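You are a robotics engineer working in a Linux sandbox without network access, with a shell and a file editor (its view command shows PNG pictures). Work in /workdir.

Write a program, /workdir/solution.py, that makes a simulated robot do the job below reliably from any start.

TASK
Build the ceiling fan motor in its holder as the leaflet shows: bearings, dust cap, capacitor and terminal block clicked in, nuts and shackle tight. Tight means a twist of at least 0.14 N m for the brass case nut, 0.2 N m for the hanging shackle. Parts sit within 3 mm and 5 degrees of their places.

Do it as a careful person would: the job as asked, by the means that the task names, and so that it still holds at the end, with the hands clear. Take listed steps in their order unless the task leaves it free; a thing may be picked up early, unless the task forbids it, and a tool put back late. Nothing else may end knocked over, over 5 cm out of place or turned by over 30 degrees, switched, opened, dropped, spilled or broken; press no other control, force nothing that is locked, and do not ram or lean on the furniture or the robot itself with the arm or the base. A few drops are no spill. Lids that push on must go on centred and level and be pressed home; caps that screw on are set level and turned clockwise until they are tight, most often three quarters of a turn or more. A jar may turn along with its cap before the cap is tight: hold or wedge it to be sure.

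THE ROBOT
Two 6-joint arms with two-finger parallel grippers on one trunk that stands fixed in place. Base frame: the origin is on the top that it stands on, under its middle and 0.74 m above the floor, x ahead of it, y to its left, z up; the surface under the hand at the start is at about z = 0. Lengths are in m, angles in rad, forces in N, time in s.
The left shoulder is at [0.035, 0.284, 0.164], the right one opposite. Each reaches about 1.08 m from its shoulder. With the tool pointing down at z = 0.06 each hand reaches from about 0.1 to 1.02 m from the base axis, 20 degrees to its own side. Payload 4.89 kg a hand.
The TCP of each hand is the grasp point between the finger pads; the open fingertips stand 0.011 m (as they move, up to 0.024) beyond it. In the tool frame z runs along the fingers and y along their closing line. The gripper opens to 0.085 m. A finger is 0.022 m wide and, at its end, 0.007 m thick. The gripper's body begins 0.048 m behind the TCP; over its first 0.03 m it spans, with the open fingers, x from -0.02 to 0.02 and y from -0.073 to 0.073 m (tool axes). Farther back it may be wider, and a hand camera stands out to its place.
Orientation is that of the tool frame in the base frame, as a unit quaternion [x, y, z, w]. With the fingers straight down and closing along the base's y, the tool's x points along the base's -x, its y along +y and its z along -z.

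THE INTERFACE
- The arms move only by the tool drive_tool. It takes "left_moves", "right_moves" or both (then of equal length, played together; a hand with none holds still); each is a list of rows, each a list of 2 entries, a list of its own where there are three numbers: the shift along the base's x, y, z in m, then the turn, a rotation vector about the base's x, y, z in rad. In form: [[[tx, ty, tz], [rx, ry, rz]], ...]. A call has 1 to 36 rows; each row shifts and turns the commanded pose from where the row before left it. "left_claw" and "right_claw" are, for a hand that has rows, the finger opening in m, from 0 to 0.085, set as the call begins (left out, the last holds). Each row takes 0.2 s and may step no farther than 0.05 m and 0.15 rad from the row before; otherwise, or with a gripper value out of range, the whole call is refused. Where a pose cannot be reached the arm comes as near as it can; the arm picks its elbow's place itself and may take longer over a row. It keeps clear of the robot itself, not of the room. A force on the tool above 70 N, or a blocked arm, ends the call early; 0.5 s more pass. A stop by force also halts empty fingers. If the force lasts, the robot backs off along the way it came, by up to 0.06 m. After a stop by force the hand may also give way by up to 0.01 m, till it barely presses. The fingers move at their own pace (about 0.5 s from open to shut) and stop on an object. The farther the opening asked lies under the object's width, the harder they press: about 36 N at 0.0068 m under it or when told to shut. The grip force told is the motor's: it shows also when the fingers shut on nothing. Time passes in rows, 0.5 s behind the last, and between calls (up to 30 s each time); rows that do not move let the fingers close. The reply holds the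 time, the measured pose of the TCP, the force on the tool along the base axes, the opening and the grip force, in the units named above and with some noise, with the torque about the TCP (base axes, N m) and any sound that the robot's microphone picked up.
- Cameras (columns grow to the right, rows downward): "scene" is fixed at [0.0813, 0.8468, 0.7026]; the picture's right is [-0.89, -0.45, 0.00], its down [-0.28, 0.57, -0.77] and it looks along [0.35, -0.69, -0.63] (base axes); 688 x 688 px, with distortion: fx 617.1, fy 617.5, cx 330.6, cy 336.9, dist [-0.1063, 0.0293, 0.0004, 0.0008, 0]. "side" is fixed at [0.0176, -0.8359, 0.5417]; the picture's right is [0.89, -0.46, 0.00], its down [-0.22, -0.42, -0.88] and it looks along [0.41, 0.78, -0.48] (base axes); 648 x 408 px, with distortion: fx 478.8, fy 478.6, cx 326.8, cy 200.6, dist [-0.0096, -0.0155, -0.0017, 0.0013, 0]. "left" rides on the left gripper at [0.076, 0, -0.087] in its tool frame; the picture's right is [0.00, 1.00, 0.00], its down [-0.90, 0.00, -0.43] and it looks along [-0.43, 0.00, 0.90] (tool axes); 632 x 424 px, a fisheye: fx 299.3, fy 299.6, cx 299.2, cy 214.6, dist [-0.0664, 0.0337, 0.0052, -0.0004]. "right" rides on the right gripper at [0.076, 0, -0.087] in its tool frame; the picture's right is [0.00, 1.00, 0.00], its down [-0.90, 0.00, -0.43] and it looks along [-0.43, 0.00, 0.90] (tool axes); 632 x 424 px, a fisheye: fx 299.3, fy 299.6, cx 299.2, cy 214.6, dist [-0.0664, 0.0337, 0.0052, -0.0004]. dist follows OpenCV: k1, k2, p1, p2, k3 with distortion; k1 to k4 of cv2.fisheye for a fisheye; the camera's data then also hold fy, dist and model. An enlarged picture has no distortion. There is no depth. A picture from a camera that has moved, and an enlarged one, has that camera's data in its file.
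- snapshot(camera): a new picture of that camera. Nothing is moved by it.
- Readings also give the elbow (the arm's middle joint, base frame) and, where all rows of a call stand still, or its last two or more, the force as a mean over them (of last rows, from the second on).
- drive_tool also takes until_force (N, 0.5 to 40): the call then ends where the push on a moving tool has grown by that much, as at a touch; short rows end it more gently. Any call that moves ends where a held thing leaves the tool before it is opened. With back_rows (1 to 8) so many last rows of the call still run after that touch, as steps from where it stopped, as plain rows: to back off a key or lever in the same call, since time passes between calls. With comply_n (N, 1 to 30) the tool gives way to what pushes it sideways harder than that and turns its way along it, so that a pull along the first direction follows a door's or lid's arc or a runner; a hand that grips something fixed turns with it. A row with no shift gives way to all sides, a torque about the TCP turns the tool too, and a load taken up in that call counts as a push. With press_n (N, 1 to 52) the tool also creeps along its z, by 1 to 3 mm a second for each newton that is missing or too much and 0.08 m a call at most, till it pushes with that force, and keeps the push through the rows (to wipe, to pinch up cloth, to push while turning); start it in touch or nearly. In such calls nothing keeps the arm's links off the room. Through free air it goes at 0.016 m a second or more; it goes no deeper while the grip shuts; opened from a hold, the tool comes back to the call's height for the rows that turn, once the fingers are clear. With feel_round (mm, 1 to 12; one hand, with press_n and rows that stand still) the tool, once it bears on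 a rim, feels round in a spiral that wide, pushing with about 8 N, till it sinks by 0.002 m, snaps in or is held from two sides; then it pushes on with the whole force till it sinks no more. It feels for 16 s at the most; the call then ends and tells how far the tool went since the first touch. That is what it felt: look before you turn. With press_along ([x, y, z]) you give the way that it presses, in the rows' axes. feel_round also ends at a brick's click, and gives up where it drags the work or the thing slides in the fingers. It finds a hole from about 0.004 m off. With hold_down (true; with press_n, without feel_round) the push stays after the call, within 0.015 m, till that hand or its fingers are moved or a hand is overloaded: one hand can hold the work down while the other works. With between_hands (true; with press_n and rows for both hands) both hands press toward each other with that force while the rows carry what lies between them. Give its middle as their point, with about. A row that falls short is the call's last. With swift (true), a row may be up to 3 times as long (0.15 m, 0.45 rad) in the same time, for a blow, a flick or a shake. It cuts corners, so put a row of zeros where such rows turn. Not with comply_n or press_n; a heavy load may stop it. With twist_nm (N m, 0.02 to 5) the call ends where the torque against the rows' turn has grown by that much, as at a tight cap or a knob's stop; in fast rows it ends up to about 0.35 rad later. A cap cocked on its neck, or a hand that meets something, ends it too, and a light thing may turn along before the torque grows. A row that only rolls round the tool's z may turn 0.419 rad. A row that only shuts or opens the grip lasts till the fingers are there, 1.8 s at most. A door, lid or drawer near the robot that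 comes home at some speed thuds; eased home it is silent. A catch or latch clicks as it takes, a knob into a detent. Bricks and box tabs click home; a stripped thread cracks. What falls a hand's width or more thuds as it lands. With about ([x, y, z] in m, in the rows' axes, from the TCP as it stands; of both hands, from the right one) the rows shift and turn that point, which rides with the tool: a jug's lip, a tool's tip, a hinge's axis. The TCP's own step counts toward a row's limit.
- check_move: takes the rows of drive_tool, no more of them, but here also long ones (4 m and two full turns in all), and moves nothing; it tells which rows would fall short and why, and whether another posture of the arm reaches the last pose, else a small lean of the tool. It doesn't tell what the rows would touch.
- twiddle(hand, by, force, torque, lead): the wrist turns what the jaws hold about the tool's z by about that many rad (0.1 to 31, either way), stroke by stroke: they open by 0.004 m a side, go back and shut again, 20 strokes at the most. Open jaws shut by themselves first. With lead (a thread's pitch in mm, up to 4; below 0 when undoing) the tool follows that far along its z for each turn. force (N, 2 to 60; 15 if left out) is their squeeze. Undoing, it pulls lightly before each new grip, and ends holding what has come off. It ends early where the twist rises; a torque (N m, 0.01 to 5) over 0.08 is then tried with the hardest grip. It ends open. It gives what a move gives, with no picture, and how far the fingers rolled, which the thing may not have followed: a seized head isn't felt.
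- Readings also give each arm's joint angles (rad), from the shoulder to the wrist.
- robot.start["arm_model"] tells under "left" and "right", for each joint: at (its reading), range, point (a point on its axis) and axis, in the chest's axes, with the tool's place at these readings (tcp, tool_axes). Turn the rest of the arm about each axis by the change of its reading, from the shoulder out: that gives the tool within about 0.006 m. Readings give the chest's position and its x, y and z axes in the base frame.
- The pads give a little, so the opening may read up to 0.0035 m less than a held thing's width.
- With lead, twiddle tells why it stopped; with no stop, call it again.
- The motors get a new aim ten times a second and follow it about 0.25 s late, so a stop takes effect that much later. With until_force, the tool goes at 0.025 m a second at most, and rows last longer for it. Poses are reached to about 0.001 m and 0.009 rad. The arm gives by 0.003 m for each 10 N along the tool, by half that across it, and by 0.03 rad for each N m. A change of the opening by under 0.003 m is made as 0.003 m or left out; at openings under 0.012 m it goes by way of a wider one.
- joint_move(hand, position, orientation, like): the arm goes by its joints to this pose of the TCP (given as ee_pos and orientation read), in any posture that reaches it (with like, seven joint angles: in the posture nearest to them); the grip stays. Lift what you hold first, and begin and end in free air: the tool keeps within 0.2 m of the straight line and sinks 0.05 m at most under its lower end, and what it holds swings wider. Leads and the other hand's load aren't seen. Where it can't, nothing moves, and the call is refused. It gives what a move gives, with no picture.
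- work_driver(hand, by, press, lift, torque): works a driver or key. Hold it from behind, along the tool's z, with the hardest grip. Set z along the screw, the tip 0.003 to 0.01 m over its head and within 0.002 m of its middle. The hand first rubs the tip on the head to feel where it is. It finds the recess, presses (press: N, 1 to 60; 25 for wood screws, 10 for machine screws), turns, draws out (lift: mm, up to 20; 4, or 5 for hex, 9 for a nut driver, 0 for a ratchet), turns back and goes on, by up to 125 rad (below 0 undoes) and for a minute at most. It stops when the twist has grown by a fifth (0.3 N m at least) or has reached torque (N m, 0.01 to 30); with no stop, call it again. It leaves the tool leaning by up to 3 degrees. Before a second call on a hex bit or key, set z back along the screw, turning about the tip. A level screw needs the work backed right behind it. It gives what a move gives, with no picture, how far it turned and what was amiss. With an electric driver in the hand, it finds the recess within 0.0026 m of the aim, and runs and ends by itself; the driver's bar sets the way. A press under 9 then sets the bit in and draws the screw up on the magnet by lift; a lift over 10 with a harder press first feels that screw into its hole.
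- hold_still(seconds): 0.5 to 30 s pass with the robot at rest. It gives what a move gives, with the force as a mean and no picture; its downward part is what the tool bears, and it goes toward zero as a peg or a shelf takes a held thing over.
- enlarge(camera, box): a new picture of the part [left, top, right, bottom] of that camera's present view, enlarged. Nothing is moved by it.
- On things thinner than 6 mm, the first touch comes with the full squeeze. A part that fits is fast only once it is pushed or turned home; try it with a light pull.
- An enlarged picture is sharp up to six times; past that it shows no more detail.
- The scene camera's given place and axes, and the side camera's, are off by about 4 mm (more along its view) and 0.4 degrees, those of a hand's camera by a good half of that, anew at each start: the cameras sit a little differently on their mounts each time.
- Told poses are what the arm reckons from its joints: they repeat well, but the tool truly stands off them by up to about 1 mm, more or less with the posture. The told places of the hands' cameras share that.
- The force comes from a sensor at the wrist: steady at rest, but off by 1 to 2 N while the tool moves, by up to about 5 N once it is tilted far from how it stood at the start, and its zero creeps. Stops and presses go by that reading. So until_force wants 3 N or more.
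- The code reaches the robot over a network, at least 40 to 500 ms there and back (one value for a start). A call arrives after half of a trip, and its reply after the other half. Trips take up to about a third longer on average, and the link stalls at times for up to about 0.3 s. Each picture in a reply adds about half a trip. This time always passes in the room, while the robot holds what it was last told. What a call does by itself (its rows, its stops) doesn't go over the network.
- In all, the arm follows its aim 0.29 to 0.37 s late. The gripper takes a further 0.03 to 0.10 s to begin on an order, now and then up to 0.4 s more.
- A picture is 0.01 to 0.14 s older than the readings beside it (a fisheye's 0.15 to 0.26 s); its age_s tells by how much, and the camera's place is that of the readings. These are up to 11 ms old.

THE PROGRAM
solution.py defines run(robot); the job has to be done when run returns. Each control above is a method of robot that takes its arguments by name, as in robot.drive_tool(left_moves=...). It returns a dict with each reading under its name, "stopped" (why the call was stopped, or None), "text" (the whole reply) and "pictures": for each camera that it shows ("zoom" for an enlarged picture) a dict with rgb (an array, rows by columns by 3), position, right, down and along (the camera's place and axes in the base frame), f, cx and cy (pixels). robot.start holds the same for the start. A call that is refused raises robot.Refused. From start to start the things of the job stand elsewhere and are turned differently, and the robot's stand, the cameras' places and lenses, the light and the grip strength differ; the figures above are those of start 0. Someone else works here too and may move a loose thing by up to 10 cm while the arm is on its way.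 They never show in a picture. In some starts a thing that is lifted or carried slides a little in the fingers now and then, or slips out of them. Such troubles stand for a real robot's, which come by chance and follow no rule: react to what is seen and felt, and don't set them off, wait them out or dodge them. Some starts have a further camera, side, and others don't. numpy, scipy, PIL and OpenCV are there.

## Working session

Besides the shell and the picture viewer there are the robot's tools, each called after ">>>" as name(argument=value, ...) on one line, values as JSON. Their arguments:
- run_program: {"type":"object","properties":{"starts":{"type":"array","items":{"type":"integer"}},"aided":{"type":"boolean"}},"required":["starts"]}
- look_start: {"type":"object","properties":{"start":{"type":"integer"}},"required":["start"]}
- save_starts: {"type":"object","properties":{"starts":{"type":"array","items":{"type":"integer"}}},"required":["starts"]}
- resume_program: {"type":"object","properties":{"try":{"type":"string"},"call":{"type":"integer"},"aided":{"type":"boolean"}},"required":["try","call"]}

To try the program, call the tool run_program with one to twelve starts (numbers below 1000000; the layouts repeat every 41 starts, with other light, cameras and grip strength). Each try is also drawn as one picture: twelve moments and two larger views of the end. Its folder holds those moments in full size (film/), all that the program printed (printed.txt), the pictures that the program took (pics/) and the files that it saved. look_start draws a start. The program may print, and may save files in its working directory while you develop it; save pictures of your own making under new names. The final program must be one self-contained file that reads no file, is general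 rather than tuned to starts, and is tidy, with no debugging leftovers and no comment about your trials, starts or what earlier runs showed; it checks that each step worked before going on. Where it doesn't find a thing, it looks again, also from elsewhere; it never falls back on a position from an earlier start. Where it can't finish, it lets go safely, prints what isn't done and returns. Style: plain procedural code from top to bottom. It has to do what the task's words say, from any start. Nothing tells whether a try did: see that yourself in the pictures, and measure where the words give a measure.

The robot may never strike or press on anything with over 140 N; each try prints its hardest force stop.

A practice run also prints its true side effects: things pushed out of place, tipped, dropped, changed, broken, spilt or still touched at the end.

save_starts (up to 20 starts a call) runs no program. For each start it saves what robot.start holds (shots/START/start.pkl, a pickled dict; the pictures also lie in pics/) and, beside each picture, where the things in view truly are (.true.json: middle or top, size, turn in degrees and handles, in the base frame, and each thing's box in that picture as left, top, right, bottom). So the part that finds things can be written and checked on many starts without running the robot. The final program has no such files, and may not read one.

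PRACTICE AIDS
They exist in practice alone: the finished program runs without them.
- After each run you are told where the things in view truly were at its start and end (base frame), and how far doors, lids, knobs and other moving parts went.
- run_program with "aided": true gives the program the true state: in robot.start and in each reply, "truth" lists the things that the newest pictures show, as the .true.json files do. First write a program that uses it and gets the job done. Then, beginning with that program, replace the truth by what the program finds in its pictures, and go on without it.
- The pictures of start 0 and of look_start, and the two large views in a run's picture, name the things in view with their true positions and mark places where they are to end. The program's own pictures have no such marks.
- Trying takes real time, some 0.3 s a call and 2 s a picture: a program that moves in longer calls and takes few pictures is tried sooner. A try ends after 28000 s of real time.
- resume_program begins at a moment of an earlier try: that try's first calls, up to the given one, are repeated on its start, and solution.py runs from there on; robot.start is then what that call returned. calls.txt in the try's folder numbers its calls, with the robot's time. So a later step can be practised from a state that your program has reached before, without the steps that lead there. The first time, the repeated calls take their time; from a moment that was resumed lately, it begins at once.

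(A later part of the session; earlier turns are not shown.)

>>> run_program(starts=[73,74,83,89,90,92,93,94,97,98,99,101])

```text
start 73: the program ran to its end; ended at 2275 s after 1022 calls; force stops 0; side effects: none; picture: runs/058_start73/film.png
truly, at the start (base frame, m): bright rotor ring middle [0.532, 0.294, 0.01], turned -1.0 degrees; rewound stator middle [0.39, -0.255, 0.082], turned -95.0 degrees; brass spacer middle [0.2, -0.392, 0.007], turned -64.0 degrees; small copper-brown cover middle [0.375, 0.119, 0.019], turned -94.0 degrees; case washer middle [0.429, -0.363, 0.021], turned -92.0 degrees; case washer middle [0.427, -0.409, 0.021], turned -92.0 degrees; case washer middle [0.426, -0.455, 0.021], turned -92.0 degrees; blue carrier plate middle [0.191, 0.26, 0.014], turned 163.0 degrees; black rubber sleeve middle [0.285, -0.419, 0.014], turned -53.0 degrees; copper-brown canopy middle [0.138, 0.052, 0.034], turned -86.0 degrees; red-sealed bearing middle [0.157, -0.114, 0.005], turned 50.0 degrees; brass case nut middle [0.523, -0.311, 0.01], turned 115.0 degrees; brass case nut middle [0.19, -0.157, 0.01], turned -40.0 degrees; brass case nut middle [0.085, -0.199, 0.01], turned -68.0 degrees; blue-sealed bearing middle [0.104, -0.235, 0.006], turned -92.0 degrees; steel dust cap middle [0.275, -0.456, 0.006], turned -25.0 degrees
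truly, at the end (base frame, m): bright rotor ring middle [0.316, -0.068, 0.044], turned 22.0 degrees; rewound stator middle [0.316, -0.069, 0.099], turned -137.0 degrees; brass spacer middle [0.316, -0.069, 0.067], turned 170.0 degrees; small copper-brown cover middle [0.316, -0.069, 0.063], turned -90.0 degrees; case washer middle [0.279, -0.131, 0.05], turned 58.0 degrees; case washer middle [0.28, -0.005, 0.05], turned -55.0 degrees; case washer middle [0.389, -0.069, 0.05], turned 9.0 degrees; blue carrier plate middle [0.315, -0.068, 0.108], turned -47.0 degrees; black rubber sleeve middle [0.316, -0.069, 0.135], turned 176.0 degrees; copper-brown canopy middle [0.315, -0.069, 0.128], turned 94.0 degrees; red-sealed bearing middle [0.315, -0.068, 0.026], turned 133.0 degrees; brass case nut middle [0.278, -0.131, 0.065], turned -138.0 degrees; brass case nut middle [0.28, -0.005, 0.065], turned 88.0 degrees; brass case nut middle [0.388, -0.069, 0.065], turned -134.0 degrees; blue-sealed bearing middle [0.316, -0.069, 0.08], turned -129.0 degrees; steel dust cap middle [0.316, -0.069, 0.082], turned 90.0 degrees
A step went wrong: the red bearing has been moved.
The red bearing is fitted.
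The rotor ring is fitted.
The stator is fitted.
The spacer is fitted.
The cover is fitted.
The washer is fitted.
The washer is fitted.
The washer is fitted.
The nut is fitted, tight at 0.22 N m.
The nut is fitted, tight at 0.20 N m.
The nut is fitted, tight at 0.17 N m.
The blue bearing is fitted.
The dust cap is fitted.
The carrier plate is fitted.
The terminal block is fitted.
The capacitor is fitted.
The sleeve is fitted.
The canopy is fitted.
The shackle is fitted, tight at 0.29 N m.
The motor is built.

start 74: the program ran to its end; ended at 2452 s after 998 calls; force stops 2, the hardest at 212 N; side effects: none; picture: runs/058_start74/film.png
truly, at the start (base frame, m): bright rotor ring middle [0.282, 0.41, 0.01], turned -95.0 degrees; rewound stator middle [0.378, -0.131, 0.082], turned -80.0 degrees; brass spacer middle [0.397, -0.379, 0.007], turned -145.0 degrees; small copper-brown cover middle [0.368, 0.244, 0.019], turned -91.0 degrees; case washer middle [0.393, -0.245, 0.021], turned -80.0 degrees; case washer middle [0.401, -0.29, 0.021], turned -80.0 degrees; case washer middle [0.408, -0.336, 0.021], turned -80.0 degrees; blue carrier plate middle [0.121, 0.007, 0.014], turned 89.0 degrees; black rubber sleeve middle [0.157, -0.166, 0.014], turned 93.0 degrees; copper-brown canopy middle [0.157, 0.195, 0.034], turned 71.0 degrees; red-sealed bearing middle [0.225, -0.273, 0.005], turned 10.0 degrees; brass case nut middle [0.278, -0.316, 0.01], turned -57.0 degrees; brass case nut middle [0.438, -0.25, 0.022], turned 6.0 degrees; brass case nut middle [0.252, -0.076, 0.01], turned 9.0 degrees; blue-sealed bearing middle [0.277, -0.213, 0.006], turned -38.0 degrees; steel dust cap middle [0.086, -0.257, 0.006], turned -75.0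 degrees
truly, at the end (base frame, m): bright rotor ring middle [0.315, 0.031, 0.044], turned 115.0 degrees; rewound stator middle [0.315, 0.031, 0.099], turned -80.0 degrees; brass spacer middle [0.315, 0.031, 0.067], turned 12.0 degrees; small copper-brown cover middle [0.315, 0.031, 0.063], turned 149.0 degrees; case washer middle [0.388, 0.03, 0.05], turned -149.0 degrees; case washer middle [0.278, -0.031, 0.05], turned -130.0 degrees; case washer middle [0.28, 0.095, 0.05], turned 120.0 degrees; blue carrier plate middle [0.315, 0.031, 0.108], turned 165.0 degrees; black rubber sleeve middle [0.157, -0.166, 0.014], turned 93.0 degrees; copper-brown canopy middle [0.157, 0.195, 0.034], turned 71.0 degrees; red-sealed bearing middle [0.315, 0.031, 0.026], turned 87.0 degrees; brass case nut middle [0.28, 0.095, 0.065], turned 145.0 degrees; brass case nut middle [0.278, -0.032, 0.065], turned -27.0 degrees; brass case nut middle [0.388, 0.03, 0.065], turned 37.0 degrees; blue-sealed bearing middle [0.315, 0.031, 0.08], turned 58.0 degrees; steel dust cap middle [0.315, 0.031, 0.083], turned 176.0 degrees
 is fitted.
The washer is fitted.
The washer is fitted.
The washer is fitted.
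The nut is fitted, tight at 0.20 N m.
The nut is fitted, tight at 0.22 N m.
The nut is fitted, tight at 0.21 N m.
The blue bearing is fitted.
A step went wrong: the right hand stopped on its way: None.
A step went wrong: the right hand stopped on its way: stopped in row 2 (right hand): the force on the tool passed its limit at 212 N (the readings are from after the stop); the commanded pose is now the measured one.
A step went wrong: the right hand stopped on its way: stopped in row 1 (right hand): the force on the tool passed its limit at 112 N (the readings are from after the stop); the commanded pose is now the measured one.
A step went wrong: the right hand stopped on its way: None.
The dust cap is fitted.
The carrier plate is fitted.
A step went wrong: the right hand stopped on its way: stopped in row 10 (right hand): the arm was blocked (arm near the robot's body); the commanded pose is now the measured one.
A step went wrong: the right hand stopped on its way: stopped in row 10 (right hand): the arm was blocked (arm near the robot's body); the commanded pose is now the measured one.
A step went wrong: the right hand stopped on its way: stopped in row 10 (right hand): the arm was blocked (arm near the robot's body); the commanded pose is now the measured one.
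A step went wrong: the right hand stopped on its way: stopped in row 10 (right hand): the arm was blocked (arm near the robot's body); the commanded pose is now the measured one.
A step went wrong: the right hand stopped on its way: stopped in row 10 (right hand): the arm was blocked (arm near the robot's body); the commanded pose is now the measured one.
A step went wrong: the right hand stopped on its way: stopped in row 10 (right hand): the arm was blocked (arm near the robot's body); the commanded pose is now the measured one.
A step went wrong: the right hand stopped on its way: stopped in row 10 (right hand): the arm was blocked (arm near the robot's body); the commanded pose is now the measured one.
A step went wrong: the right hand stopped on its way: stopped in row 10 (right hand): the arm was blocked (arm near the robot's body); the commanded pose is now the measured one.
Stopped, because the right hand stopped on its way: stopped in row 10 (right hand): the arm was blocked (arm near the robot's body); the commanded pose is now the measured one. Not fitted: terminal block, capacitor, sleeve, canopy, shackle.

start 83: the program ran to its end; ended at 2396 s after 1027 calls; force stops 0; side effects: none; picture: runs/058_start83/film.png
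truly, at the start (base frame, m): bright rotor ring middle [0.311, 0.355, 0.01], turned 80.0 degrees; rewound stator middle [0.46, -0.209, 0.082], turned -96.0 degrees; brass spacer middle [0.339, -0.334, 0.01], turned 85.0 degrees; small copper-brown cover middle [0.417, 0.178, 0.019], turned -93.0 degrees; case washer middle [0.427, -0.308, 0.021], turned -89.0 degrees; case washer middle [0.428, -0.354, 0.021], turned -89.0 degrees; case washer middle [0.428, -0.4, 0.021], turned -89.0 degrees; blue carrier plate middle [0.138, -0.017, 0.014], turned 60.0 degrees; black rubber sleeve middle [0.556, -0.421, 0.014], turned 17.0 degrees; copper-brown canopy middle [0.252, 0.205, 0.034], turned 52.0 degrees; red-sealed bearing middle [0.28, -0.309, 0.005], turned 6.0 degrees; brass case nut middle [0.552, -0.324, 0.01], turned -178.0 degrees; brass case nut middle [0.379, -0.471, 0.01], turned -30.0 degrees; brass case nut middle [0.229, -0.309, 0.01], turned 137.0 degrees; blue-sealed bearing middle [0.168, -0.118, 0.006], turned -73.0 degrees; steel dust cap middle [0.487, -0.489, 0.006], turned -68.0 degrees
truly, at the end (base frame, m): bright rotor ring middle [0.365, -0.019, 0.044], turned -47.0 degrees; rewound stator middle [0.365, -0.019, 0.099], turned 144.0 degrees; brass spacer middle [0.365, -0.019, 0.067], turned -137.0 degrees; small copper-brown cover middle [0.365, -0.019, 0.063], turned -91.0 degrees; case washer middle [0.438, -0.021, 0.05], turned -13.0 degrees; case washer middle [0.327, -0.082, 0.05], turned -113.0 degrees; case washer middle [0.33, 0.045, 0.05], turned -64.0 degrees; blue carrier plate middle [0.365, -0.019, 0.108], turned -27.0 degrees; black rubber sleeve middle [0.365, -0.019, 0.135], turned 131.0 degrees; copper-brown canopy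 middle [0.365, -0.02, 0.128], turned -93.0 degrees; red-sealed bearing middle [0.365, -0.019, 0.026], turned 175.0 degrees; brass case nut middle [0.33, 0.045, 0.065], turned 123.0 degrees; brass case nut middle [0.327, -0.082, 0.065], turned 117.0 degrees; brass case nut middle [0.438, -0.021, 0.065], turned -16.0 degrees; blue-sealed bearing middle [0.365, -0.019, 0.08], turned -124.0 degrees; steel dust cap middle [0.365, -0.019, 0.082], turned 26.0 degrees
The red bearing is fitted.
The rotor ring is fitted.
The stator is fitted.
A step went wrong: the spacer has been moved.
The spacer is fitted.
The cover is fitted.
The washer is fitted.
The washer is fitted.
The washer is fitted.
The nut is fitted, tight at 0.18 N m.
The nut is fitted, tight at 0.18 N m.
The nut is fitted, tight at 0.20 N m.
The blue bearing is fitted.
The dust cap is fitted.
The carrier plate is fitted.
The terminal block is fitted.
The capacitor is fitted.
The sleeve is fitted.
The canopy is fitted.
The shackle is fitted, tight at 0.29 N m.
The motor is built.

start 89: the program ran to its end; ended at 2997 s after 1142 calls; force stops 0; side effects: none; picture: runs/058_start89/film.png
truly, at the start (base frame, m): bright rotor ring middle [0.538, 0.366, 0.01], turned 84.0 degrees; rewound stator middle [0.16, -0.062, 0.078], turned -77.0 degrees; brass spacer middle [0.172, -0.169, 0.011], turned -8.0 degrees; small copper-brown cover middle [0.44, 0.18, 0.019], turned -90.0 degrees; case washer middle [0.432, -0.308, 0.021], turned -87.0 degrees; case washer middle [0.435, -0.354, 0.021], turned -87.0 degrees; case washer middle [0.437, -0.4, 0.021], turned -87.0 degrees; blue carrier plate middle [0.392, 0.349, 0.014], turned 169.0 degrees; black rubber sleeve middle [0.529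, -0.297, 0.014], turned -132.0 degrees; copper-brown canopy middle [0.176, 0.073, 0.034], turned 29.0 degrees; red-sealed bearing middle [0.197, -0.16, 0.005], turned -54.0 degrees; brass case nut middle [0.374, -0.422, 0.022], turned 169.0 degrees; brass case nut middle [0.362, -0.166, 0.01], turned -65.0 degrees; brass case nut middle [0.584, -0.35, 0.014], turned -154.0 degrees; blue-sealed bearing middle [0.619, -0.333, 0.006], turned 14.0 degrees; steel dust cap middle [0.151, -0.294, 0.006], turned -19.0 degrees
truly, at the end (base frame, m): bright rotor ring middle [0.365, -0.019, 0.044], turned 140.0 degrees; rewound stator middle [0.365, -0.019, 0.099], turned 25.0 degrees; brass spacer middle [0.366, -0.019, 0.067], turned 66.0 degrees; small copper-brown cover middle [0.365, -0.019, 0.063], turned 29.0 degrees; case washer middle [0.439, -0.02, 0.05], turned -24.0 degrees; case washer middle [0.328, -0.081, 0.05], turned -118.0 degrees; case washer middle [0.33, 0.045, 0.05], turned -66.0 degrees; blue carrier plate middle [0.366, -0.019, 0.108], turned 165.0 degrees; black rubber sleeve middle [0.366, -0.019, 0.135], turned -83.0 degrees; copper-brown canopy middle [0.093, 0.001, 0.036], turned -148.0 degrees; red-sealed bearing middle [0.365, -0.019, 0.026], turned 149.0 degrees; brass case nut middle [0.328, -0.082, 0.065], turned -81.0 degrees; brass case nut middle [0.438, -0.02, 0.065], turned -25.0 degrees; brass case nut middle [0.33, 0.045, 0.065], turned -83.0 degrees; blue-sealed bearing middle [0.365, -0.019, 0.08], turned -150.0 degrees; steel dust cap middle [0.366, -0.019, 0.083], turned -25.0 degrees
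The red bearing is fitted.
The rotor ring is fitted.
The stator is fitted.
The spacer is fitted.
The cover is fitted.
The washer is fitted.
The washer is fitted.
The washer is fitted.
The nut is fitted, tight at 0.19 N m.
The nut is fitted, tight at 0.19 N m.
The nut is fitted, tight at 0.22 N m.
The blue bearing is fitted.
The dust cap is fitted.
The carrier plate is fitted.
The terminal block is fitted.
The capacitor is fitted.
The sleeve is fitted.
A step went wrong: the right hand stopped on its way: stopped in row 6 (right hand): the held thing left the tool; the commanded pose is now the measured one.
A step went wrong: the fingers have no room at the canopy.
A step went wrong: the fingers have no room at the canopy.
Stopped, because the canopy cannot be found. Not fitted: canopy, shackle.

start 90: the program ran to its end; ended at 2337 s after 966 calls; force stops 0; side effects: none; picture: runs/058_start90/film.png
truly, at the start (base frame, m): bright rotor ring middle [0.42, 0.26, 0.01], turned 85.0 degrees; rewound stator middle [0.44, -0.299, 0.082], turned -84.0 degrees; brass spacer middle [0.243, -0.432, 0.007], turned 81.0 degrees; small copper-brown cover middle [0.419, 0.087, 0.019], turned -98.0 degrees; case washer middle [0.434, -0.407, 0.021], turned -88.0 degrees; case washer middle [0.436, -0.453, 0.021], turned -88.0 degrees; case washer middle [0.437, -0.499, 0.021], turned -88.0 degrees; blue carrier plate middle [0.24, 0.164, 0.014], turned -104.0 degrees; black rubber sleeve middle [0.183, -0.376, 0.026], turned -85.0 degrees; copper-brown canopy middle [0.193, 0.022, 0.034], turned 139.0 degrees; red-sealed bearing middle [0.181, -0.173, 0.005], turned -40.0 degrees; brass case nut middle [0.482, -0.212, 0.01], turned -7.0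 degrees; brass case nut middle [0.216, -0.092, 0.014], turned -11.0 degrees; brass case nut middle [0.226, -0.246, 0.01], turned -166.0 degrees; blue-sealed bearing middle [0.193, -0.081, 0.006], turned 57.0 degrees; steel dust cap middle [0.183, -0.396, 0.006], turned -106.0 degrees
truly, at the end (base frame, m): bright rotor ring middle [0.365, -0.119, 0.044], turned -180.0 degrees; rewound stator middle [0.365, -0.119, 0.099], turned -125.0 degrees; brass spacer middle [0.365, -0.119, 0.067], turned -122.0 degrees; small copper-brown cover middle [0.365, -0.119, 0.063], turned -91.0 degrees; case washer middle [0.329, -0.055, 0.05], turned 97.0 degrees; case washer middle [0.327, -0.181, 0.05], turned 59.0 degrees; case washer middle [0.438, -0.12, 0.05], turned -179.0 degrees; blue carrier plate middle [0.365, -0.119, 0.108], turned 122.0 degrees; black rubber sleeve middle [0.365, -0.119, 0.135], turned 50.0 degrees; copper-brown canopy middle [0.365, -0.12, 0.128], turned 36.0 degrees; red-sealed bearing middle [0.364, -0.119, 0.026], turned -5.0 degrees; brass case nut middle [0.327, -0.182, 0.065], turned -40.0 degrees; brass case nut middle [0.437, -0.12, 0.065], turned 54.0 degrees; brass case nut middle [0.329, -0.055, 0.065], turned 175.0 degrees; blue-sealed bearing middle [0.365, -0.119, 0.08], turned 133.0 degrees; steel dust cap middle [0.365, -0.119, 0.082], turned -75.0 degrees
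The red bearing is fitted.
The rotor ring is fitted.
The stator is fitted.
The spacer is fitted.
The cover is fitted.
The washer is fitted.
The washer is fitted.
The washer is fitted.
A step went wrong: the nut has left the fingers.
The nut is fitted, tight at 0.23 N m.
The nut is fitted, tight at 0.23 N m.
The nut is fitted, tight at 0.25 N m.
The blue bearing is fitted.
The dust cap is fitted.
The carrier plate is fitted.
The terminal block is fitted.
The capacitor is fitted.
The sleeve is fitted.
The canopy is fitted.
The shackle is fitted, tight at 0.28 N m.
The motor is built.

start 92: the program ran to its end; ended at 443 s after 207 calls; force stops 0; side effects: none; picture: runs/058_start92/film.png
truly, at the start (base frame, m): bright rotor ring middle [0.545, 0.374, 0.01], turned 106.0 degrees; rewound stator middle [0.383, -0.182, 0.082], turned -85.0 degrees; brass spacer middle [0.194, -0.153, 0.007], turned 0.0 degrees; small copper-brown cover middle [0.355, 0.215, 0.019], turned -95.0 degrees; case washer middle [0.374, -0.307, 0.021], turned -92.0 degrees; case washer middle [0.373, -0.353, 0.021], turned -92.0 degrees; case washer middle [0.371, -0.399, 0.021], turned -92.0 degrees; blue carrier plate middle [0.155, 0.188, 0.014], turned 12.0 degrees; black rubber sleeve middle [0.196, -0.187, 0.014], turned -88.0 degrees; copper-brown canopy middle [0.148, -0.03, 0.034], turned -58.0 degrees; red-sealed bearing middle [0.374, -0.494, 0.005], turned 126.0 degrees; brass case nut middle [0.144, -0.148, 0.022], turned 40.0 degrees; brass case nut middle [0.453, -0.361, 0.01], turned -25.0 degrees; brass case nut middle [0.286, -0.25, 0.01], turned 125.0 degrees; blue-sealed bearing middle [0.568, -0.282, 0.006], turned -151.0 degrees;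 steel dust cap middle [0.127, -0.154, 0.006], turned -139.0 degrees
truly, at the end (base frame, m): bright rotor ring middle [0.545, 0.374, 0.01], turned 106.0 degrees; rewound stator middle [0.383, -0.182, 0.082], turned -85.0 degrees; brass spacer middle [0.194, -0.153, 0.007], turned 0.0 degrees; small copper-brown cover middle [0.355, 0.215, 0.019], turned -95.0 degrees; case washer middle [0.374, -0.307, 0.021], turned -92.0 degrees; case washer middle [0.373, -0.353, 0.021], turned -92.0 degrees; case washer middle [0.371, -0.399, 0.021], turned -92.0 degrees; blue carrier plate middle [0.155, 0.188, 0.014], turned 12.0 degrees; black rubber sleeve middle [0.196, -0.187, 0.014], turned -88.0 degrees; copper-brown canopy middle [0.148, -0.03, 0.034], turned -58.0 degrees; red-sealed bearing middle [0.401, -0.622, 0.005], turned 114.0 degrees; brass case nut middle [0.144, -0.148, 0.022], turned 40.0 degrees; brass case nut middle [0.453, -0.361, 0.01], turned -25.0 degrees; brass case nut middle [0.286, -0.25, 0.01], turned 125.0 degrees; blue-sealed bearing middle [0.568, -0.282, 0.006], turned -151.0 degrees; steel dust cap middle [0.127, -0.154, 0.006], turned -139.0 degrees
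A step went wrong: the right hand stopped on its way: stopped in row 7 (right hand): the held thing left the tool; the commanded pose is now the measured one.
Stopped, because the red bearing cannot be found. Not fitted: red bearing, rotor ring, stator, spacer, cover, washer, washer, washer, nut, nut, nut, blue bearing, dust cap, carrier plate, terminal block, capacitor, sleeve, canopy, shackle.

start 93: the program ran to its end; ended at 2528 s after 1060 calls; force stops 0; side effects: none; picture: runs/058_start93/film.png
truly, at the start (base frame, m): bright rotor ring middle [0.502, 0.369, 0.01], turned -1.0 degrees; rewound stator middle [0.447, -0.206, 0.082], turned -81.0 degrees; brass spacer middle [0.313, -0.344, 0.007], turned 33.0 degrees; small copper-brown cover middle [0.43, 0.182, 0.019], turned -90.0 degrees; case washer middle [0.439, -0.32, 0.021], turned -89.0 degrees; case washer middle [0.44, -0.366, 0.021], turned -89.0 degrees; case washer middle [0.441, -0.412, 0.021], turned -89.0 degrees; blue carrier plate middle [0.22, 0.334, 0.014], turned 26.0 degrees; black rubber sleeve middle [0.251, -0.451, 0.014], turned -119.0 degrees; copper-brown canopy middle [0.276, 0.152, 0.034], turned -90.0 degrees; red-sealed bearing middle [0.485, -0.024, 0.005], turned 33.0 degrees; brass case nut middle [0.356, -0.336, 0.01], turned -174.0 degrees; brass case nut middle [0.354, -0.393, 0.01], turned 160.0 degrees; brass case nut middle [0.556, -0.383, 0.01], turned -109.0 degrees; blue-sealed bearing middle [0.483, -0.081, 0.006], turned 180.0 degrees; steel dust cap middle [0.186, -0.081, 0.006], turned 43.0 degrees
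truly, at the end (base frame, m): bright rotor ring middle [0.366, -0.019, 0.044], turned -8.0 degrees; rewound stator middle [0.366, -0.019, 0.099], turned -163.0 degrees; brass spacer middle [0.366, -0.019, 0.067], turned -93.0 degrees; small copper-brown cover middle [0.366, -0.019, 0.063], turned -91.0 degrees; case washer middle [0.33, -0.082, 0.05], turned -131.0 degrees; case washer middle [0.331, 0.045, 0.05], turned 129.0 degrees; case washer middle [0.439, -0.02, 0.05], turned -9.0 degrees; blue carrier plate middle [0.366, -0.019, 0.108], turned -66.0 degrees; black rubber sleeve middle [0.366, -0.019, 0.135], turned 123.0 degrees; copper-brown canopy middle [0.366, -0.02, 0.128], turned 13.0 degrees; red-sealed bearing middle [0.366, -0.019, 0.026], turned 40.0 degrees; brass case nut middle [0.439, -0.02, 0.065], turned -45.0 degrees; brass case nut middle [0.33, 0.044, 0.065], turned 30.0 degrees; brass case nut middle [0.329, -0.082, 0.065], turned -178.0 degrees; blue-sealed bearing middle [0.366, -0.019, 0.08], turned -115.0 degrees; steel dust cap middle [0.366, -0.019, 0.083], turned 15.0 degrees
The red bearing is fitted.
The rotor ring is fitted.
The stator is fitted.
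The spacer is fitted.
The cover is fitted.
The washer is fitted.
The washer is fitted.
The washer is fitted.
The nut is fitted, tight at 0.19 N m.
The nut is fitted, tight at 0.18 N m.
The nut is fitted, tight at 0.17 N m.
The blue bearing is fitted.
The dust cap is fitted.
The carrier plate is fitted.
A step went wrong: the terminal block has been moved.
The terminal block is fitted.
The capacitor is fitted.
A step went wrong: the sleeve has left the fingers.
The sleeve is fitted.
The canopy is fitted.
The shackle is fitted, tight at 0.30 N m.
The motor is built.

start 94: the program ran to its end; ended at 2401 s after 969 calls; force stops 0; side effects: none; picture: runs/058_start94/film.png
truly, at the start (base frame, m): bright rotor ring middle [0.615, 0.302, 0.01], turned 158.0 degrees; rewound stator middle [0.463, -0.197, 0.082], turned -89.0 degrees; brass spacer middle [0.452, -0.465, 0.007], turned -14.0 degrees; small copper-brown cover middle [0.425, 0.207, 0.019], turned -81.0 degrees; case washer middle [0.438, -0.309, 0.021], turned -90.0 degrees; case washer middle [0.438, -0.355, 0.021], turned -90.0 degrees; case washer middle [0.438, -0.401, 0.021], turned -90.0 degrees; blue carrier plate middle [0.324, 0.384, 0.014], turned 93.0 degrees; black rubber sleeve middle [0.288, -0.371, 0.014], turned 154.0 degrees; copper-brown canopy middle [0.141, 0.116, 0.034], turned 39.0 degrees; red-sealed bearing middle [0.096, -0.297, 0.005], turned -27.0 degrees; brass case nut middle [0.279, -0.235, 0.01], turned 47.0 degrees; brass case nut middle [0.34, -0.177, 0.01], turned -65.0 degrees; brass case nut middle [0.37, -0.342, 0.022], turned -171.0 degrees; blue-sealed bearing middle [0.168, -0.09, 0.006], turned 180.0 degrees; steel dust cap middle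 [0.6, -0.333, 0.006], turned 88.0 degrees
truly, at the end (base frame, m): bright rotor ring middle [0.364, -0.019, 0.044], turned -149.0 degrees; rewound stator middle [0.364, -0.019, 0.099], turned 165.0 degrees; brass spacer middle [0.364, -0.019, 0.067], turned -15.0 degrees; small copper-brown cover middle [0.364, -0.019, 0.063], turned 30.0 degrees; case washer middle [0.329, 0.045, 0.05], turned -39.0 degrees; case washer middle [0.327, -0.081, 0.05], turned 61.0 degrees; case washer middle [0.438, -0.02, 0.05], turned -9.0 degrees; blue carrier plate middle [0.364, -0.019, 0.108], turned -115.0 degrees; black rubber sleeve middle [0.364, -0.019, 0.135], turned 66.0 degrees; copper-brown canopy middle [0.364, -0.02, 0.128], turned -168.0 degrees; brass case nut middle [0.329, 0.044, 0.065], turned 178.0 degrees; brass case nut middle [0.438, -0.02, 0.065], turned -99.0 degrees; brass case nut middle [0.327, -0.082, 0.065], turned -27.0 degrees; blue-sealed bearing middle [0.364, -0.019, 0.08], turned -95.0 degrees; steel dust cap middle [0.364, -0.019, 0.082], turned -101.0 degrees; white can capacitor middle [0.354, -0.042, 0.118], turned -152.0 degrees
The red bearing is fitted.
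The rotor ring is fitted.
The stator is fitted.
The spacer is fitted.
The cover is fitted.
The washer is fitted.
The washer is fitted.
The washer is fitted.
The nut is fitted, tight at 0.22 N m.
The nut is fitted, tight at 0.23 N m.
The nut is fitted, tight at 0.24 N m.
The blue bearing is fitted.
The dust cap is fitted.
The carrier plate is fitted.
The terminal block is fitted.
The capacitor is fitted.
The sleeve is fitted.
The canopy is fitted.
The shackle is fitted, tight at 0.29 N m.
The motor is built.

start 97: the program ran to its end; ended at 2696 s after 1043 calls; force stops 0; side effects: none; picture: runs/058_start97/film.png
truly, at the start (base frame, m): bright rotor ring middle [0.391, 0.263, 0.01], turned 93.0 degrees; rewound stator middle [0.461, -0.311, 0.082], turned -86.0 degrees; brass spacer middle [0.414, -0.561, 0.007], turned -86.0 degrees; small copper-brown cover middle [0.431, 0.071, 0.019], turned -88.0 degrees; case washer middle [0.438, -0.409, 0.021], turned -90.0 degrees; case washer middle [0.438, -0.455, 0.021], turned -90.0 degrees; case washer middle [0.438, -0.501, 0.021], turned -90.0 degrees; blue carrier plate middle [0.243, 0.142, 0.014], turned -40.0 degrees; black rubber sleeve middle [0.562, -0.42, 0.014], turned -84.0 degrees; copper-brown canopy middle [0.214, 0.021, 0.034], turned 0.0 degrees; red-sealed bearing middle [0.2, -0.154, 0.005], turned -56.0 degrees; brass case nut middle [0.207, -0.157, 0.02], turned -170.0 degrees; brass case nut middle [0.507, -0.201, 0.01], turned -87.0 degrees; brass case nut middle [0.218, -0.207, 0.01], turned 82.0 degrees; blue-sealed bearing middle [0.133, -0.301, 0.006], turned 175.0 degrees; steel dust cap middle [0.26, -0.399, 0.006], turned 8.0 degrees
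truly, at the end (base frame, m): bright rotor ring middle [0.365, -0.119, 0.044], turned -158.0 degrees; rewound stator middle [0.365, -0.119, 0.099], turned -82.0 degrees; brass spacer middle [0.365, -0.119, 0.067], turned -172.0 degrees; small copper-brown cover middle [0.365, -0.119, 0.063], turned -91.0 degrees; case washer middle [0.33, -0.055, 0.05], turned -45.0 degrees; case washer middle [0.328, -0.181, 0.05], turned 61.0 degrees; case washer middle [0.439, -0.12, 0.05], turned -8.0 degrees; blue carrier plate middle [0.366, -0.119, 0.108], turned 137.0 degrees; black rubber sleeve middle [0.366, -0.119, 0.135], turned 12.0 degrees; copper-brown canopy middle [0.366, -0.119, 0.128], turned -156.0 degrees; red-sealed bearing middle [0.365, -0.119, 0.026], turned 153.0 degrees; brass case nut middle [0.438, -0.12, 0.065], turned 72.0 degrees; brass case nut middle [0.33, -0.055, 0.065], turned -94.0 degrees; brass case nut middle [0.328, -0.181, 0.065], turned -43.0 degrees; blue-sealed bearing middle [0.365, -0.119, 0.08], turned 135.0 degrees; steel dust cap middle [0.365, -0.119, 0.083], turned 0.0 degrees
The red bearing is fitted.
A step went wrong: the rotor ring has left the fingers.
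The rotor ring is fitted.
The stator is fitted.
The spacer is fitted.
The cover is fitted.
The washer is fitted.
The washer is fitted.
The washer is fitted.
The nut is fitted, tight at 0.24 N m.
The nut is fitted, tight at 0.23 N m.
The nut is fitted, tight at 0.23 N m.
The blue bearing is fitted.
The dust cap is fitted.
The carrier plate is fitted.
The terminal block is fitted.
The capacitor is fitted.
The sleeve is fitted.
A step went wrong: the right hand stopped on its way: stopped in row 5 (right hand): the held thing left the tool; the commanded pose is now the measured one.
The canopy is fitted.
A step went wrong: the right hand stopped on its way: stopped in row 20 (right hand): the held thing left the tool; the commanded pose is now the measured one.
The shackle is fitted, tight at 0.29 N m.
The motor is built.

start 98: the program ran to its end; ended at 2426 s after 963 calls; force stops 0; side effects: none; picture: runs/058_start98/film.png
truly, at the start (base frame, m): bright rotor ring middle [0.526, 0.368, 0.01], turned -166.0 degrees; rewound stator middle [0.418, -0.186, 0.082], turned -79.0 degrees; brass spacer middle [0.553, -0.357, 0.007], turned -38.0 degrees; small copper-brown cover middle [0.44, 0.18, 0.019], turned -90.0 degrees; case washer middle [0.407, -0.306, 0.021], turned -92.0 degrees; case washer middle [0.406, -0.352, 0.021], turned -92.0 degrees; case washer middle [0.404, -0.398, 0.021], turned -92.0 degrees; blue carrier plate middle [0.185, 0.302, 0.014], turned -133.0 degrees; black rubber sleeve middle [0.317, -0.492, 0.014], turned -126.0 degrees; copper-brown canopy middle [0.172, 0.099, 0.034], turned 167.0 degrees; red-sealed bearing middle [0.453, -0.493, 0.005], turned 32.0 degrees; brass case nut middle [0.244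, -0.066, 0.01], turned 153.0 degrees; brass case nut middle [0.313, -0.153, 0.01], turned 159.0 degrees; brass case nut middle [0.197, -0.126, 0.01], turned 20.0 degrees; blue-sealed bearing middle [0.191, -0.22, 0.006], turned -22.0 degrees; steel dust cap middle [0.238, -0.458, 0.006], turned 150.0 degrees
truly, at the end (base frame, m): bright rotor ring middle [0.365, -0.02, 0.044], turned -178.0 degrees; rewound stator middle [0.365, -0.02, 0.099], turned 149.0 degrees; brass spacer middle [0.365, -0.02, 0.067], turned 62.0 degrees; small copper-brown cover middle [0.365, -0.021, 0.063], turned 29.0 degrees; case washer middle [0.438, -0.021, 0.05], turned 178.0 degrees; case washer middle [0.328, -0.082, 0.05], turned 66.0 degrees; case washer middle [0.33, 0.044, 0.05], turned -62.0 degrees; blue carrier plate middle [0.365, -0.021, 0.108], turned 32.0 degrees; black rubber sleeve middle [0.366, -0.021, 0.135], turned 117.0 degrees; copper-brown canopy middle [0.365, -0.021, 0.128], turned -65.0 degrees; red-sealed bearing middle [0.365, -0.02, 0.026], turned 66.0 degrees; brass case nut middle [0.33, 0.044, 0.065], turned -165.0 degrees; brass case nut middle [0.438, -0.022, 0.065], turned -34.0 degrees; brass case nut middle [0.327, -0.083, 0.065], turned -9.0 degrees; blue-sealed bearing middle [0.365, -0.021, 0.08], turned -20.0 degrees; steel dust cap middle [0.365, -0.021, 0.082], turned 150.0 degrees
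The red bearing is fitted.
The rotor ring is fitted.
The stator is fitted.
The spacer is fitted.
The cover is fitted.
The washer is fitted.
The washer is fitted.
The washer is fitted.
The nut is fitted, tight at 0.23 N m.
A step went wrong: the nut has been moved.
The nut is fitted, tight at 0.24 N m.
The nut is fitted, tight at 0.23 N m.
A step went wrong: the blue bearing has left the fingers.
The blue bearing is fitted.
The dust cap is fitted.
The carrier plate is fitted.
The terminal block is fitted.
The capacitor is fitted.
The sleeve is fitted.
The canopy is fitted.
The shackle is fitted, tight at 0.29 N m.
The motor is built.

start 99: the program ran to its end; ended at 2426 s after 983 calls; force stops 0; side effects: none; picture: runs/058_start99/film.png
truly, at the start (base frame, m): bright rotor ring middle [0.631, 0.383, 0.01], turned -170.0 degrees; rewound stator middle [0.187, -0.143, 0.078], turned -131.0 degrees; brass spacer middle [0.313, -0.237, 0.007], turned -4.0 degrees; small copper-brown cover middle [0.393, 0.228, 0.019], turned -83.0 degrees; case washer middle [0.438, -0.259, 0.021], turned -90.0 degrees; case washer middle [0.438, -0.305, 0.021], turned -90.0 degrees; case washer middle [0.438, -0.351, 0.021], turned -90.0 degrees; blue carrier plate middle [0.214, 0.345, 0.014], turned 172.0 degrees; black rubber sleeve middle [0.5, -0.408, 0.009], turned 2.0 degrees; copper-brown canopy middle [0.193, 0.166, 0.034], turned -34.0 degrees; red-sealed bearing middle [0.314, -0.12, 0.005], turned -158.0 degrees; brass case nut middle [0.525, -0.321, 0.01], turned 49.0 degrees; brass case nut middle [0.477, -0.078, 0.01], turned 70.0 degrees; brass case nut middle [0.275, -0.314, 0.01], turned -145.0 degrees; blue-sealed bearing middle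 [0.262, -0.366, 0.006], turned 78.0 degrees; steel dust cap middle [0.156, -0.312, 0.006], turned 153.0 degrees
truly, at the end (base frame, m): bright rotor ring middle [0.366, 0.032, 0.044], turned 78.0 degrees; rewound stator middle [0.366, 0.032, 0.099], turned -64.0 degrees; brass spacer middle [0.366, 0.032, 0.067], turned -136.0 degrees; small copper-brown cover middle [0.366, 0.032, 0.063], turned -91.0 degrees; case washer middle [0.439, 0.03, 0.05], turned -10.0 degrees; case washer middle [0.328, -0.031, 0.05], turned 82.0 degrees; case washer middle [0.33, 0.096, 0.05], turned -70.0 degrees; blue carrier plate middle [0.366, 0.032, 0.108], turned -42.0 degrees; black rubber sleeve middle [0.367, 0.031, 0.135], turned 126.0 degrees; copper-brown canopy middle [0.366, 0.031, 0.128], turned -106.0 degrees; red-sealed bearing middle [0.365, 0.031, 0.026], turned -46.0 degrees; brass case nut middle [0.438, 0.03, 0.065], turned -96.0 degrees; brass case nut middle [0.328, -0.031, 0.065], turned -97.0 degrees; brass case nut middle [0.33, 0.095, 0.065], turned -87.0 degrees; blue-sealed bearing middle [0.366, 0.032, 0.08], turned 146.0 degrees; steel dust cap middle [0.366, 0.032, 0.081], turned 146.0 degrees
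The red bearing is fitted.
The rotor ring is fitted.
The stator is fitted.
The spacer is fitted.
The cover is fitted.
The washer is fitted.
The washer is fitted.
The washer is fitted.
The nut is fitted, tight at 0.21 N m.
The nut is fitted, tight at 0.22 N m.
The nut is fitted, tight at 0.23 N m.
The blue bearing is fitted.
The dust cap is fitted.
The carrier plate is fitted.
The terminal block is fitted.
The capacitor is fitted.
The sleeve is fitted.
The canopy is fitted.
A step went wrong: the shackle has been moved.
The shackle is fitted, tight at 0.29 N m.
The motor is built.

start 101: the program ran to its end; ended at 2515 s after 1058 calls; force stops 0; side effects: none; picture: runs/058_start101/film.png
truly, at the start (base frame, m): bright rotor ring middle [0.547, 0.396, 0.01], turned 109.0 degrees; rewound stator middle [0.429, -0.203, 0.082], turned -95.0 degrees; brass spacer middle [0.419, -0.297, 0.019], turned 117.0 degrees; small copper-brown cover middle [0.427, 0.201, 0.019], turned -80.0 degrees; case washer middle [0.454, -0.315, 0.021], turned -90.0 degrees; case washer middle [0.454, -0.361, 0.021], turned -90.0 degrees; case washer middle [0.454, -0.407, 0.021], turned -90.0 degrees; blue carrier plate middle [0.2, 0.303, 0.014], turned 157.0 degrees; black rubber sleeve middle [0.231, -0.344, 0.014], turned 102.0 degrees; copper-brown canopy middle [0.191, 0.179, 0.034], turned -2.0 degrees; red-sealed bearing middle [0.313, -0.303, 0.005], turned 138.0 degrees; brass case nut middle [0.245, -0.403, 0.01], turned 69.0 degrees; brass case nut middle [0.262, -0.211, 0.01], turned 137.0 degrees; brass case nut middle [0.347, -0.359, 0.01], turned 118.0 degrees; blue-sealed bearing middle [0.325, -0.217, 0.006], turned 0.0 degrees; steel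 dust cap middle [0.206, -0.107, 0.006], turned -44.0 degrees
truly, at the end (base frame, m): bright rotor ring middle [0.365, -0.02, 0.044], turned 161.0 degrees; rewound stator middle [0.365, -0.02, 0.099], turned 143.0 degrees; brass spacer middle [0.365, -0.02, 0.067], turned -115.0 degrees; small copper-brown cover middle [0.364, -0.02, 0.063], turned 29.0 degrees; case washer middle [0.327, -0.082, 0.05], turned 56.0 degrees; case washer middle [0.33, 0.045, 0.05], turned -61.0 degrees; case washer middle [0.438, -0.021, 0.05], turned -8.0 degrees; blue carrier plate middle [0.364, -0.02, 0.108], turned -32.0 degrees; black rubber sleeve middle [0.365, -0.021, 0.135], turned 91.0 degrees; copper-brown canopy middle [0.365, -0.021, 0.128], turned -151.0 degrees; red-sealed bearing middle [0.365, -0.02, 0.026], turned -154.0 degrees; brass case nut middle [0.33, 0.044, 0.065], turned -1.0 degrees; brass case nut middle [0.438, -0.021, 0.065], turned -24.0 degrees; brass case nut middle [0.327, -0.082, 0.065], turned 8.0 degrees; blue-sealed bearing middle [0.364, -0.02, 0.08], turned -91.0 degrees; steel dust cap middle [0.364, -0.02, 0.082], turned -105.0 degrees
A step went wrong: the red bearing has left the fingers.
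The red bearing is fitted.
The rotor ring is fitted.
The stator is fitted.
The spacer is fitted.
The cover is fitted.
The washer is fitted.
The washer is fitted.
The washer is fitted.
A step went wrong: the nut has left the fingers.
The nut is fitted, tight at 0.19 N m.
The nut is fitted, tight at 0.19 N m.
The nut is fitted, tight at 0.20 N m.
The blue bearing is fitted.
The dust cap is fitted.
The carrier plate is fitted.
A step went wrong: the right hand stopped on its way: stopped in row 8 (right hand): the held thing left the tool; the commanded pose is now the measured one.
The terminal block is fitted.
The capacitor is fitted.
A step went wrong: the sleeve has been moved.
The sleeve is fitted.
The canopy is fitted.
The shackle is fitted, tight at 0.28 N m.
The motor is built.
```

```bash
cd /workdir && sed -n '/checkpoint blue real/,/checkpoint dust_in/p' runs/058_start74/log.txt | cut -c1-330 | grep -v "== checkpoint"; sed -n '/checkpoint carrier real/,$p' runs/058_start74/log.txt | cut -c1-330 | grep -v "== checkpoint" | head -12; sed -n '/located canopy/,$p' runs/058_start89/log.txt | cut -c1-200 | grep -v "== checkpoint" | head -40; sed -n '/located red/,$p' runs/058_start92/log.txt | cut -c1-200| grep -v "== checkpoint" | head -30
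```

```text
[835 2022s] inspect dust cap -> dust cap p193 0.86 [86.5, -256.1, 6.0] moved 1.6 tilt 0.0 
[835 2022s] located dust cap 193 0.86 [86.5, -256.1, 6.0] 0.0
[839 2027s] inspect shackle -> shackle p195 0.61 [144.2, -248.0, 13.3] moved 2.7 tilt 90.0 
[839 2027s] plan ['right', 0, 60] 1.9 -120.0
[843 2035s] sight shaft p197 0.74 [0.0, -0.4, -0.2] [-0.1, 0.1, 0.1]
[846 2060s] TROUBLE the right hand stopped on its way: None 
[847 2063s]    drive_tool {'right_claw': 0.085} -> ['stops so far: 1, the hardest at 212 N', 'stopped in row 2 (right hand): the force on the tool passed its limit at 212 N (the readings are from after the stop); the commanded pose is now the measured one'] [584.3, -411.7, 310.1] F [94.8, -94.6, 26.5] M [6.12, 7.49, 1.55] w 0.04
[847 2063s] TROUBLE the right hand stopped on its way: stopped in row 2 (right hand): the force on the tool passed its limit at 212 N (the readings are from after the stop); the commanded pose is now the measured one 
[848 2068s]    drive_tool {'right_claw': 0.085} -> ['stops so far: 2, the hardest at 212 N', 'stopped in row 1 (right hand): the force on the tool passed its limit at 112 N (the readings are from after the stop); the commanded pose is now the measured one'] [613.3, -445.4, 287.6] F [23.1, -13.2, -23.3] M [-0.47, -0.05, -0.49] w 
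[848 2068s] TROUBLE the right hand stopped on its way: stopped in row 1 (right hand): the force on the tool passed its limit at 112 N (the readings are from after the stop); the commanded pose is now the measured one 
[849 2074s] TROUBLE the right hand stopped on its way: None 
[867 2112s] things [('canopy', 0.79, [157.1, 195.5, 35.3]), ('carrier plate', 0.78, [120.4, 7.8, 13.9]), ('dust cap', 0.87, [84.8, -255.1, 5.9]), ('capacitor', 0.83, [246.2, 260.7, 12.9]), ('sleeve', 0.77, [156.0, -164.6, 13.4]), ('terminal block', 0.67, [160.8, -384.5, 8.7]), ('shackle', 0.45, [141.8, -248.4, 13.2])]
[871 2130s] inspect dust cap -> dust cap p207 0.86 [86.2, -256.2, 6.0] moved 1.9 tilt 0.0 
[871 2130s] located dust cap 207 0.86 [86.2, -256.2, 6.0] 0.0
[875 2135s] inspect shackle -> shackle p209 0.6 [144.0, -247.8, 13.3] moved 2.3 tilt 90.0 
[875 2135s] plan ['right', 1, 60] 2.91 -120.0
[879 2143s] sight shaft p211 0.74 [0.3, 0.1, 0.4] [-0.1, 0.1, 0.2]
[886 2186s] hover dust cap p213 [0.89 0.89] here [0.1, -0.3, -0.4] [0.0, 0.1, -0.3] best [0.1, -0.3, -0.4]
[888 2191s] gripped [-0.1, 0.2, 0.2] width 49.3 50.0 34.9 [1.2 2.5 1.6]
[895 2233s] in hand p214 0.86 (0.89, 108, [0.3, 0.1, 0.2], [-0.0, -0.0, -0.0]) (0.9, 110, [0.0, 0.1, 0.5], [-0.1, 0.0, 0.0])
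[899 2248s] slid to 76.6 [-0.2 -2.  -1.5]
[942 2330s] inspect terminal block -> terminal block p225 0.74 [161.1, -383.4, 8.5] moved 1.2 tilt 0.0 
[942 2330s] located terminal block 225 0.74 [161.1, -383.4, 8.5] 0.0
[942 2330s] move terminal block ['right', 1, 60] 3.16 [545.0, -290.0, 0.0]
[943 2334s]    drive_tool {'right_claw': 0.0234} -> ['stops so far: 3, the hardest at 212 N', "stopped in row 10 (right hand): the arm was blocked (arm near the robot's body); the commanded pose is now the measured one"] [179.2, -378.7, 64.9] F [1.2, -2.7, -3.1] M [0.12, 0.39, -0.38] w 0.0236
[943 2334s] TROUBLE the right hand stopped on its way: stopped in row 10 (right hand): the arm was blocked (arm near the robot's body); the commanded pose is now the measured one 
[947 2338s] inspect terminal block -> terminal block p227 0.78 [161.4, -383.6, 8.5] moved 0.4 tilt 0.0 
[947 2338s] located terminal block 227 0.78 [161.4, -383.6, 8.5] 0.0
[947 2338s] move terminal block ['right', 1, 60] 3.96 [545.0, -290.0, 0.0]
[948 2342s]    drive_tool {'right_claw': 0.0234} -> ['stops so far: 4, the hardest at 212 N', "stopped in row 10 (right hand): the arm was blocked (arm near the robot's body); the commanded pose is now the measured one"] [180.8, -377.5, 68.1] F [0.2, -1.9, -3.6] M [0.04, 0.36, -0.23] w 0.0232
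[948 2342s] TROUBLE the right hand stopped on its way: stopped in row 10 (right hand): the arm was blocked (arm near the robot's body); the commanded pose is now the measured one 
[952 2347s] inspect terminal block -> terminal block p229 0.75 [161.2, -383.6, 8.5] moved 0.2 tilt 0.0 
[952 2347s] located terminal block 229 0.75 [161.2, -383.6, 8.5] 0.0
[848 2052s] located canopy 182 0.68 [175.5, 72.8, 34.0] 0.0
[848 2052s] plan ['right', 0, 30] 1.24 90.0
[852 2060s] sight shaft p184 0.76 [-0.4, -0.0, -0.1] [-0.1, 0.5, -0.2]
[854 2066s] hover canopy p186 [0.65 0.65] here [-0.4, 0.0, 0.1] [0.1, 0.2, -0.1] best [-0.4, 0.0, 0.1]
[856 2071s] gripped [0.4, -0.0, 0.5] width 29.2 29.6 37.7 [-0.9  0.6 -0.7]
[858 2075s]    drive_tool {} -> ['stopped in row 6 (right hand): the held thing left the tool; the commanded pose is now the measured one'] [178.5, 70.1, 272.4] F [-1.2, 1.2, -1.8] M [-0.07, -0.05, -0
[858 2075s] TROUBLE the right hand stopped on its way: stopped in row 6 (right hand): the held thing left the tool; the commanded pose is now the measured one 
[887 2150s] found again canopy 0.56 [102.2, 8.6, 43.9] 133.4
[891 2164s] inspect canopy -> NOT THERE p200 0.56 [102.2, 8.6, 43.9] moved 0.0 tilt 133.4 
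[925 2266s] found again canopy 0.45 [387.9, -48.1, 17.9] 75.6
[929 2288s] inspect canopy -> NOT THERE p217 0.45 [387.9, -48.1, 17.9] moved 0.0 tilt 75.6 
[929 2288s] found again canopy 0.45 [89.9, 0.6, 34.1] 134.0
[933 2300s] inspect canopy -> canopy p219 0.43 [102.0, 8.9, 46.8] moved 19.4 tilt 135.5 
[933 2300s] located canopy 219 0.43 [102.0, 8.9, 46.8] 135.5
[933 2300s] drag canopy inf right 0.0 [103.4, 16.4, 101.1] [-35.0, 0.0, 0.0]
[933 2300s] TROUBLE the fingers have no room at the canopy 
[937 2309s] inspect canopy -> NOT THERE p221 0.43 [102.0, 8.9, 46.8] moved 0.0 tilt 135.5 
[939 2313s] found near canopy 0.32 [97.0, -0.8, 34.0]
[959 2386s] found again canopy 0.53 [102.2, 9.0, 43.6] 132.7
[963 2398s] inspect canopy -> NOT THERE p233 0.53 [102.2, 9.0, 43.6] moved 0.0 tilt 132.7 
[1003 2501s] found again canopy 0.44 [305.2, -28.2, 52.2] 106.2
[1007 2525s] inspect canopy -> NOT THERE p253 0.44 [305.2, -28.2, 52.2] moved 0.0 tilt 106.2 
[1007 2525s] found again canopy 0.44 [98.1, 12.8, 32.3] 134.4
[1011 2533s] inspect canopy -> NOT THERE p255 0.44 [98.1, 12.8, 32.3] moved 0.0 tilt 134.4 
[1011 2533s] found again canopy 0.43 [408.2, -63.4, 63.6] 105.0
[1015 2557s] inspect canopy -> NOT THERE p257 0.43 [408.2, -63.4, 63.6] moved 0.0 tilt 105.0 
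[1015 2557s] found again canopy 0.42 [103.4, 8.4, 53.8] 121.4
[1019 2566s] inspect canopy -> NOT THERE p259 0.42 [103.4, 8.4, 53.8] moved 0.0 tilt 121.4 
[1019 2566s] found again canopy 0.42 [309.9, -21.0, 31.0] 106.0
[1023 2588s] inspect canopy -> NOT THERE p261 0.42 [309.9, -21.0, 31.0] moved 0.0 tilt 106.0 
[1023 2588s] found again canopy 0.42 [377.6, -68.8, 21.7] 107.1
[1027 2615s] inspect canopy -> NOT THERE p263 0.42 [377.6, -68.8, 21.7] moved 0.0 tilt 107.1 
[1046 2666s] things [('canopy', 0.29, [92.5, 5.6, 33.7]), ('shackle', 0.6, [306.8, -180.9, 13.1])]
[1050 2678s] inspect canopy -> canopy p273 0.45 [102.6, 8.8, 48.4] moved 18.2 tilt 135.0 
[1050 2678s] located canopy 273 0.45 [102.6, 8.8, 48.4] 135.0
[1050 2678s] drag canopy inf right 0.0 [104.3, 15.9, 102.7] [-35.0, 0.0, 0.0]
[1050 2678s] TROUBLE the fingers have no room at the canopy 
[1054 2686s] inspect canopy -> NOT THERE p275 0.45 [102.6, 8.8, 48.4] moved 0.0 tilt 135.0 
[1056 2691s] found near canopy 0.34 [96.6, -0.9, 34.0]
[1076 2762s] found again canopy 0.57 [103.6, 7.2, 47.5] 131.8
[56 162s] located red bearing 23 0.9 [373.5, -494.6, 5.0] 0.0
[56 162s] plan ['right', 1, 0] 2.18 -135.0
[60 171s] sight case p025 0.79 [0.2, -0.0, 0.0] [-0.0, -0.0, -0.1]
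[63 187s] hover red bearing p027 [0.89 0.89] here [-0.4, -0.3, 0.0] [0.0, -0.1, 0.2] best [-0.4, -0.3, 0.0]
[65 192s] gripped [-0.4, 0.2, 0.3] width 31.9 32.0 36.9 [-0.1 -0.3  0.6]
[67 196s]    drive_tool {} -> ['heard: thud', 'stopped in row 7 (right hand): the held thing left the tool; the commanded pose is now the measured one'] [377.5, -487.9, 221.7] F [-0.1, -0.4, 0.3] M [0
[67 196s] TROUBLE the right hand stopped on its way: stopped in row 7 (right hand): the held thing left the tool; the commanded pose is now the measured one 
[125 290s] found again red bearing 0.33 [354.7, 217.1, 38.4] 15.5
[129 296s] inspect red bearing -> NOT THERE p056 0.33 [354.7, 217.1, 38.4] moved 0.0 tilt 15.5 
[146 329s] things [('cover', 0.85, [354.1, 215.3, 18.3]), ('canopy', 0.8, [147.3, -30.5, 35.3]), ('rotor ring', 0.88, [544.2, 373.6, 9.8]), ('carrier plate', 0.7, [154.1, 187.7, 13.8]), ('blue bearing
[201 427s] found again red bearing 0.33 [355.8, 216.0, 32.3] 15.0
[205 433s] inspect red bearing -> NOT THERE p093 0.33 [355.8, 216.0, 32.3] moved 0.0 tilt 15.0 
[207 442s] unfitted ['red bearing', 'rotor ring', 'stator', 'spacer', 'cover', 'washer', 'washer', 'washer', 'nut', 'nut', 'nut', 'blue bearing', 'dust cap', 'carrier plate', 'terminal block', 'capaci
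```

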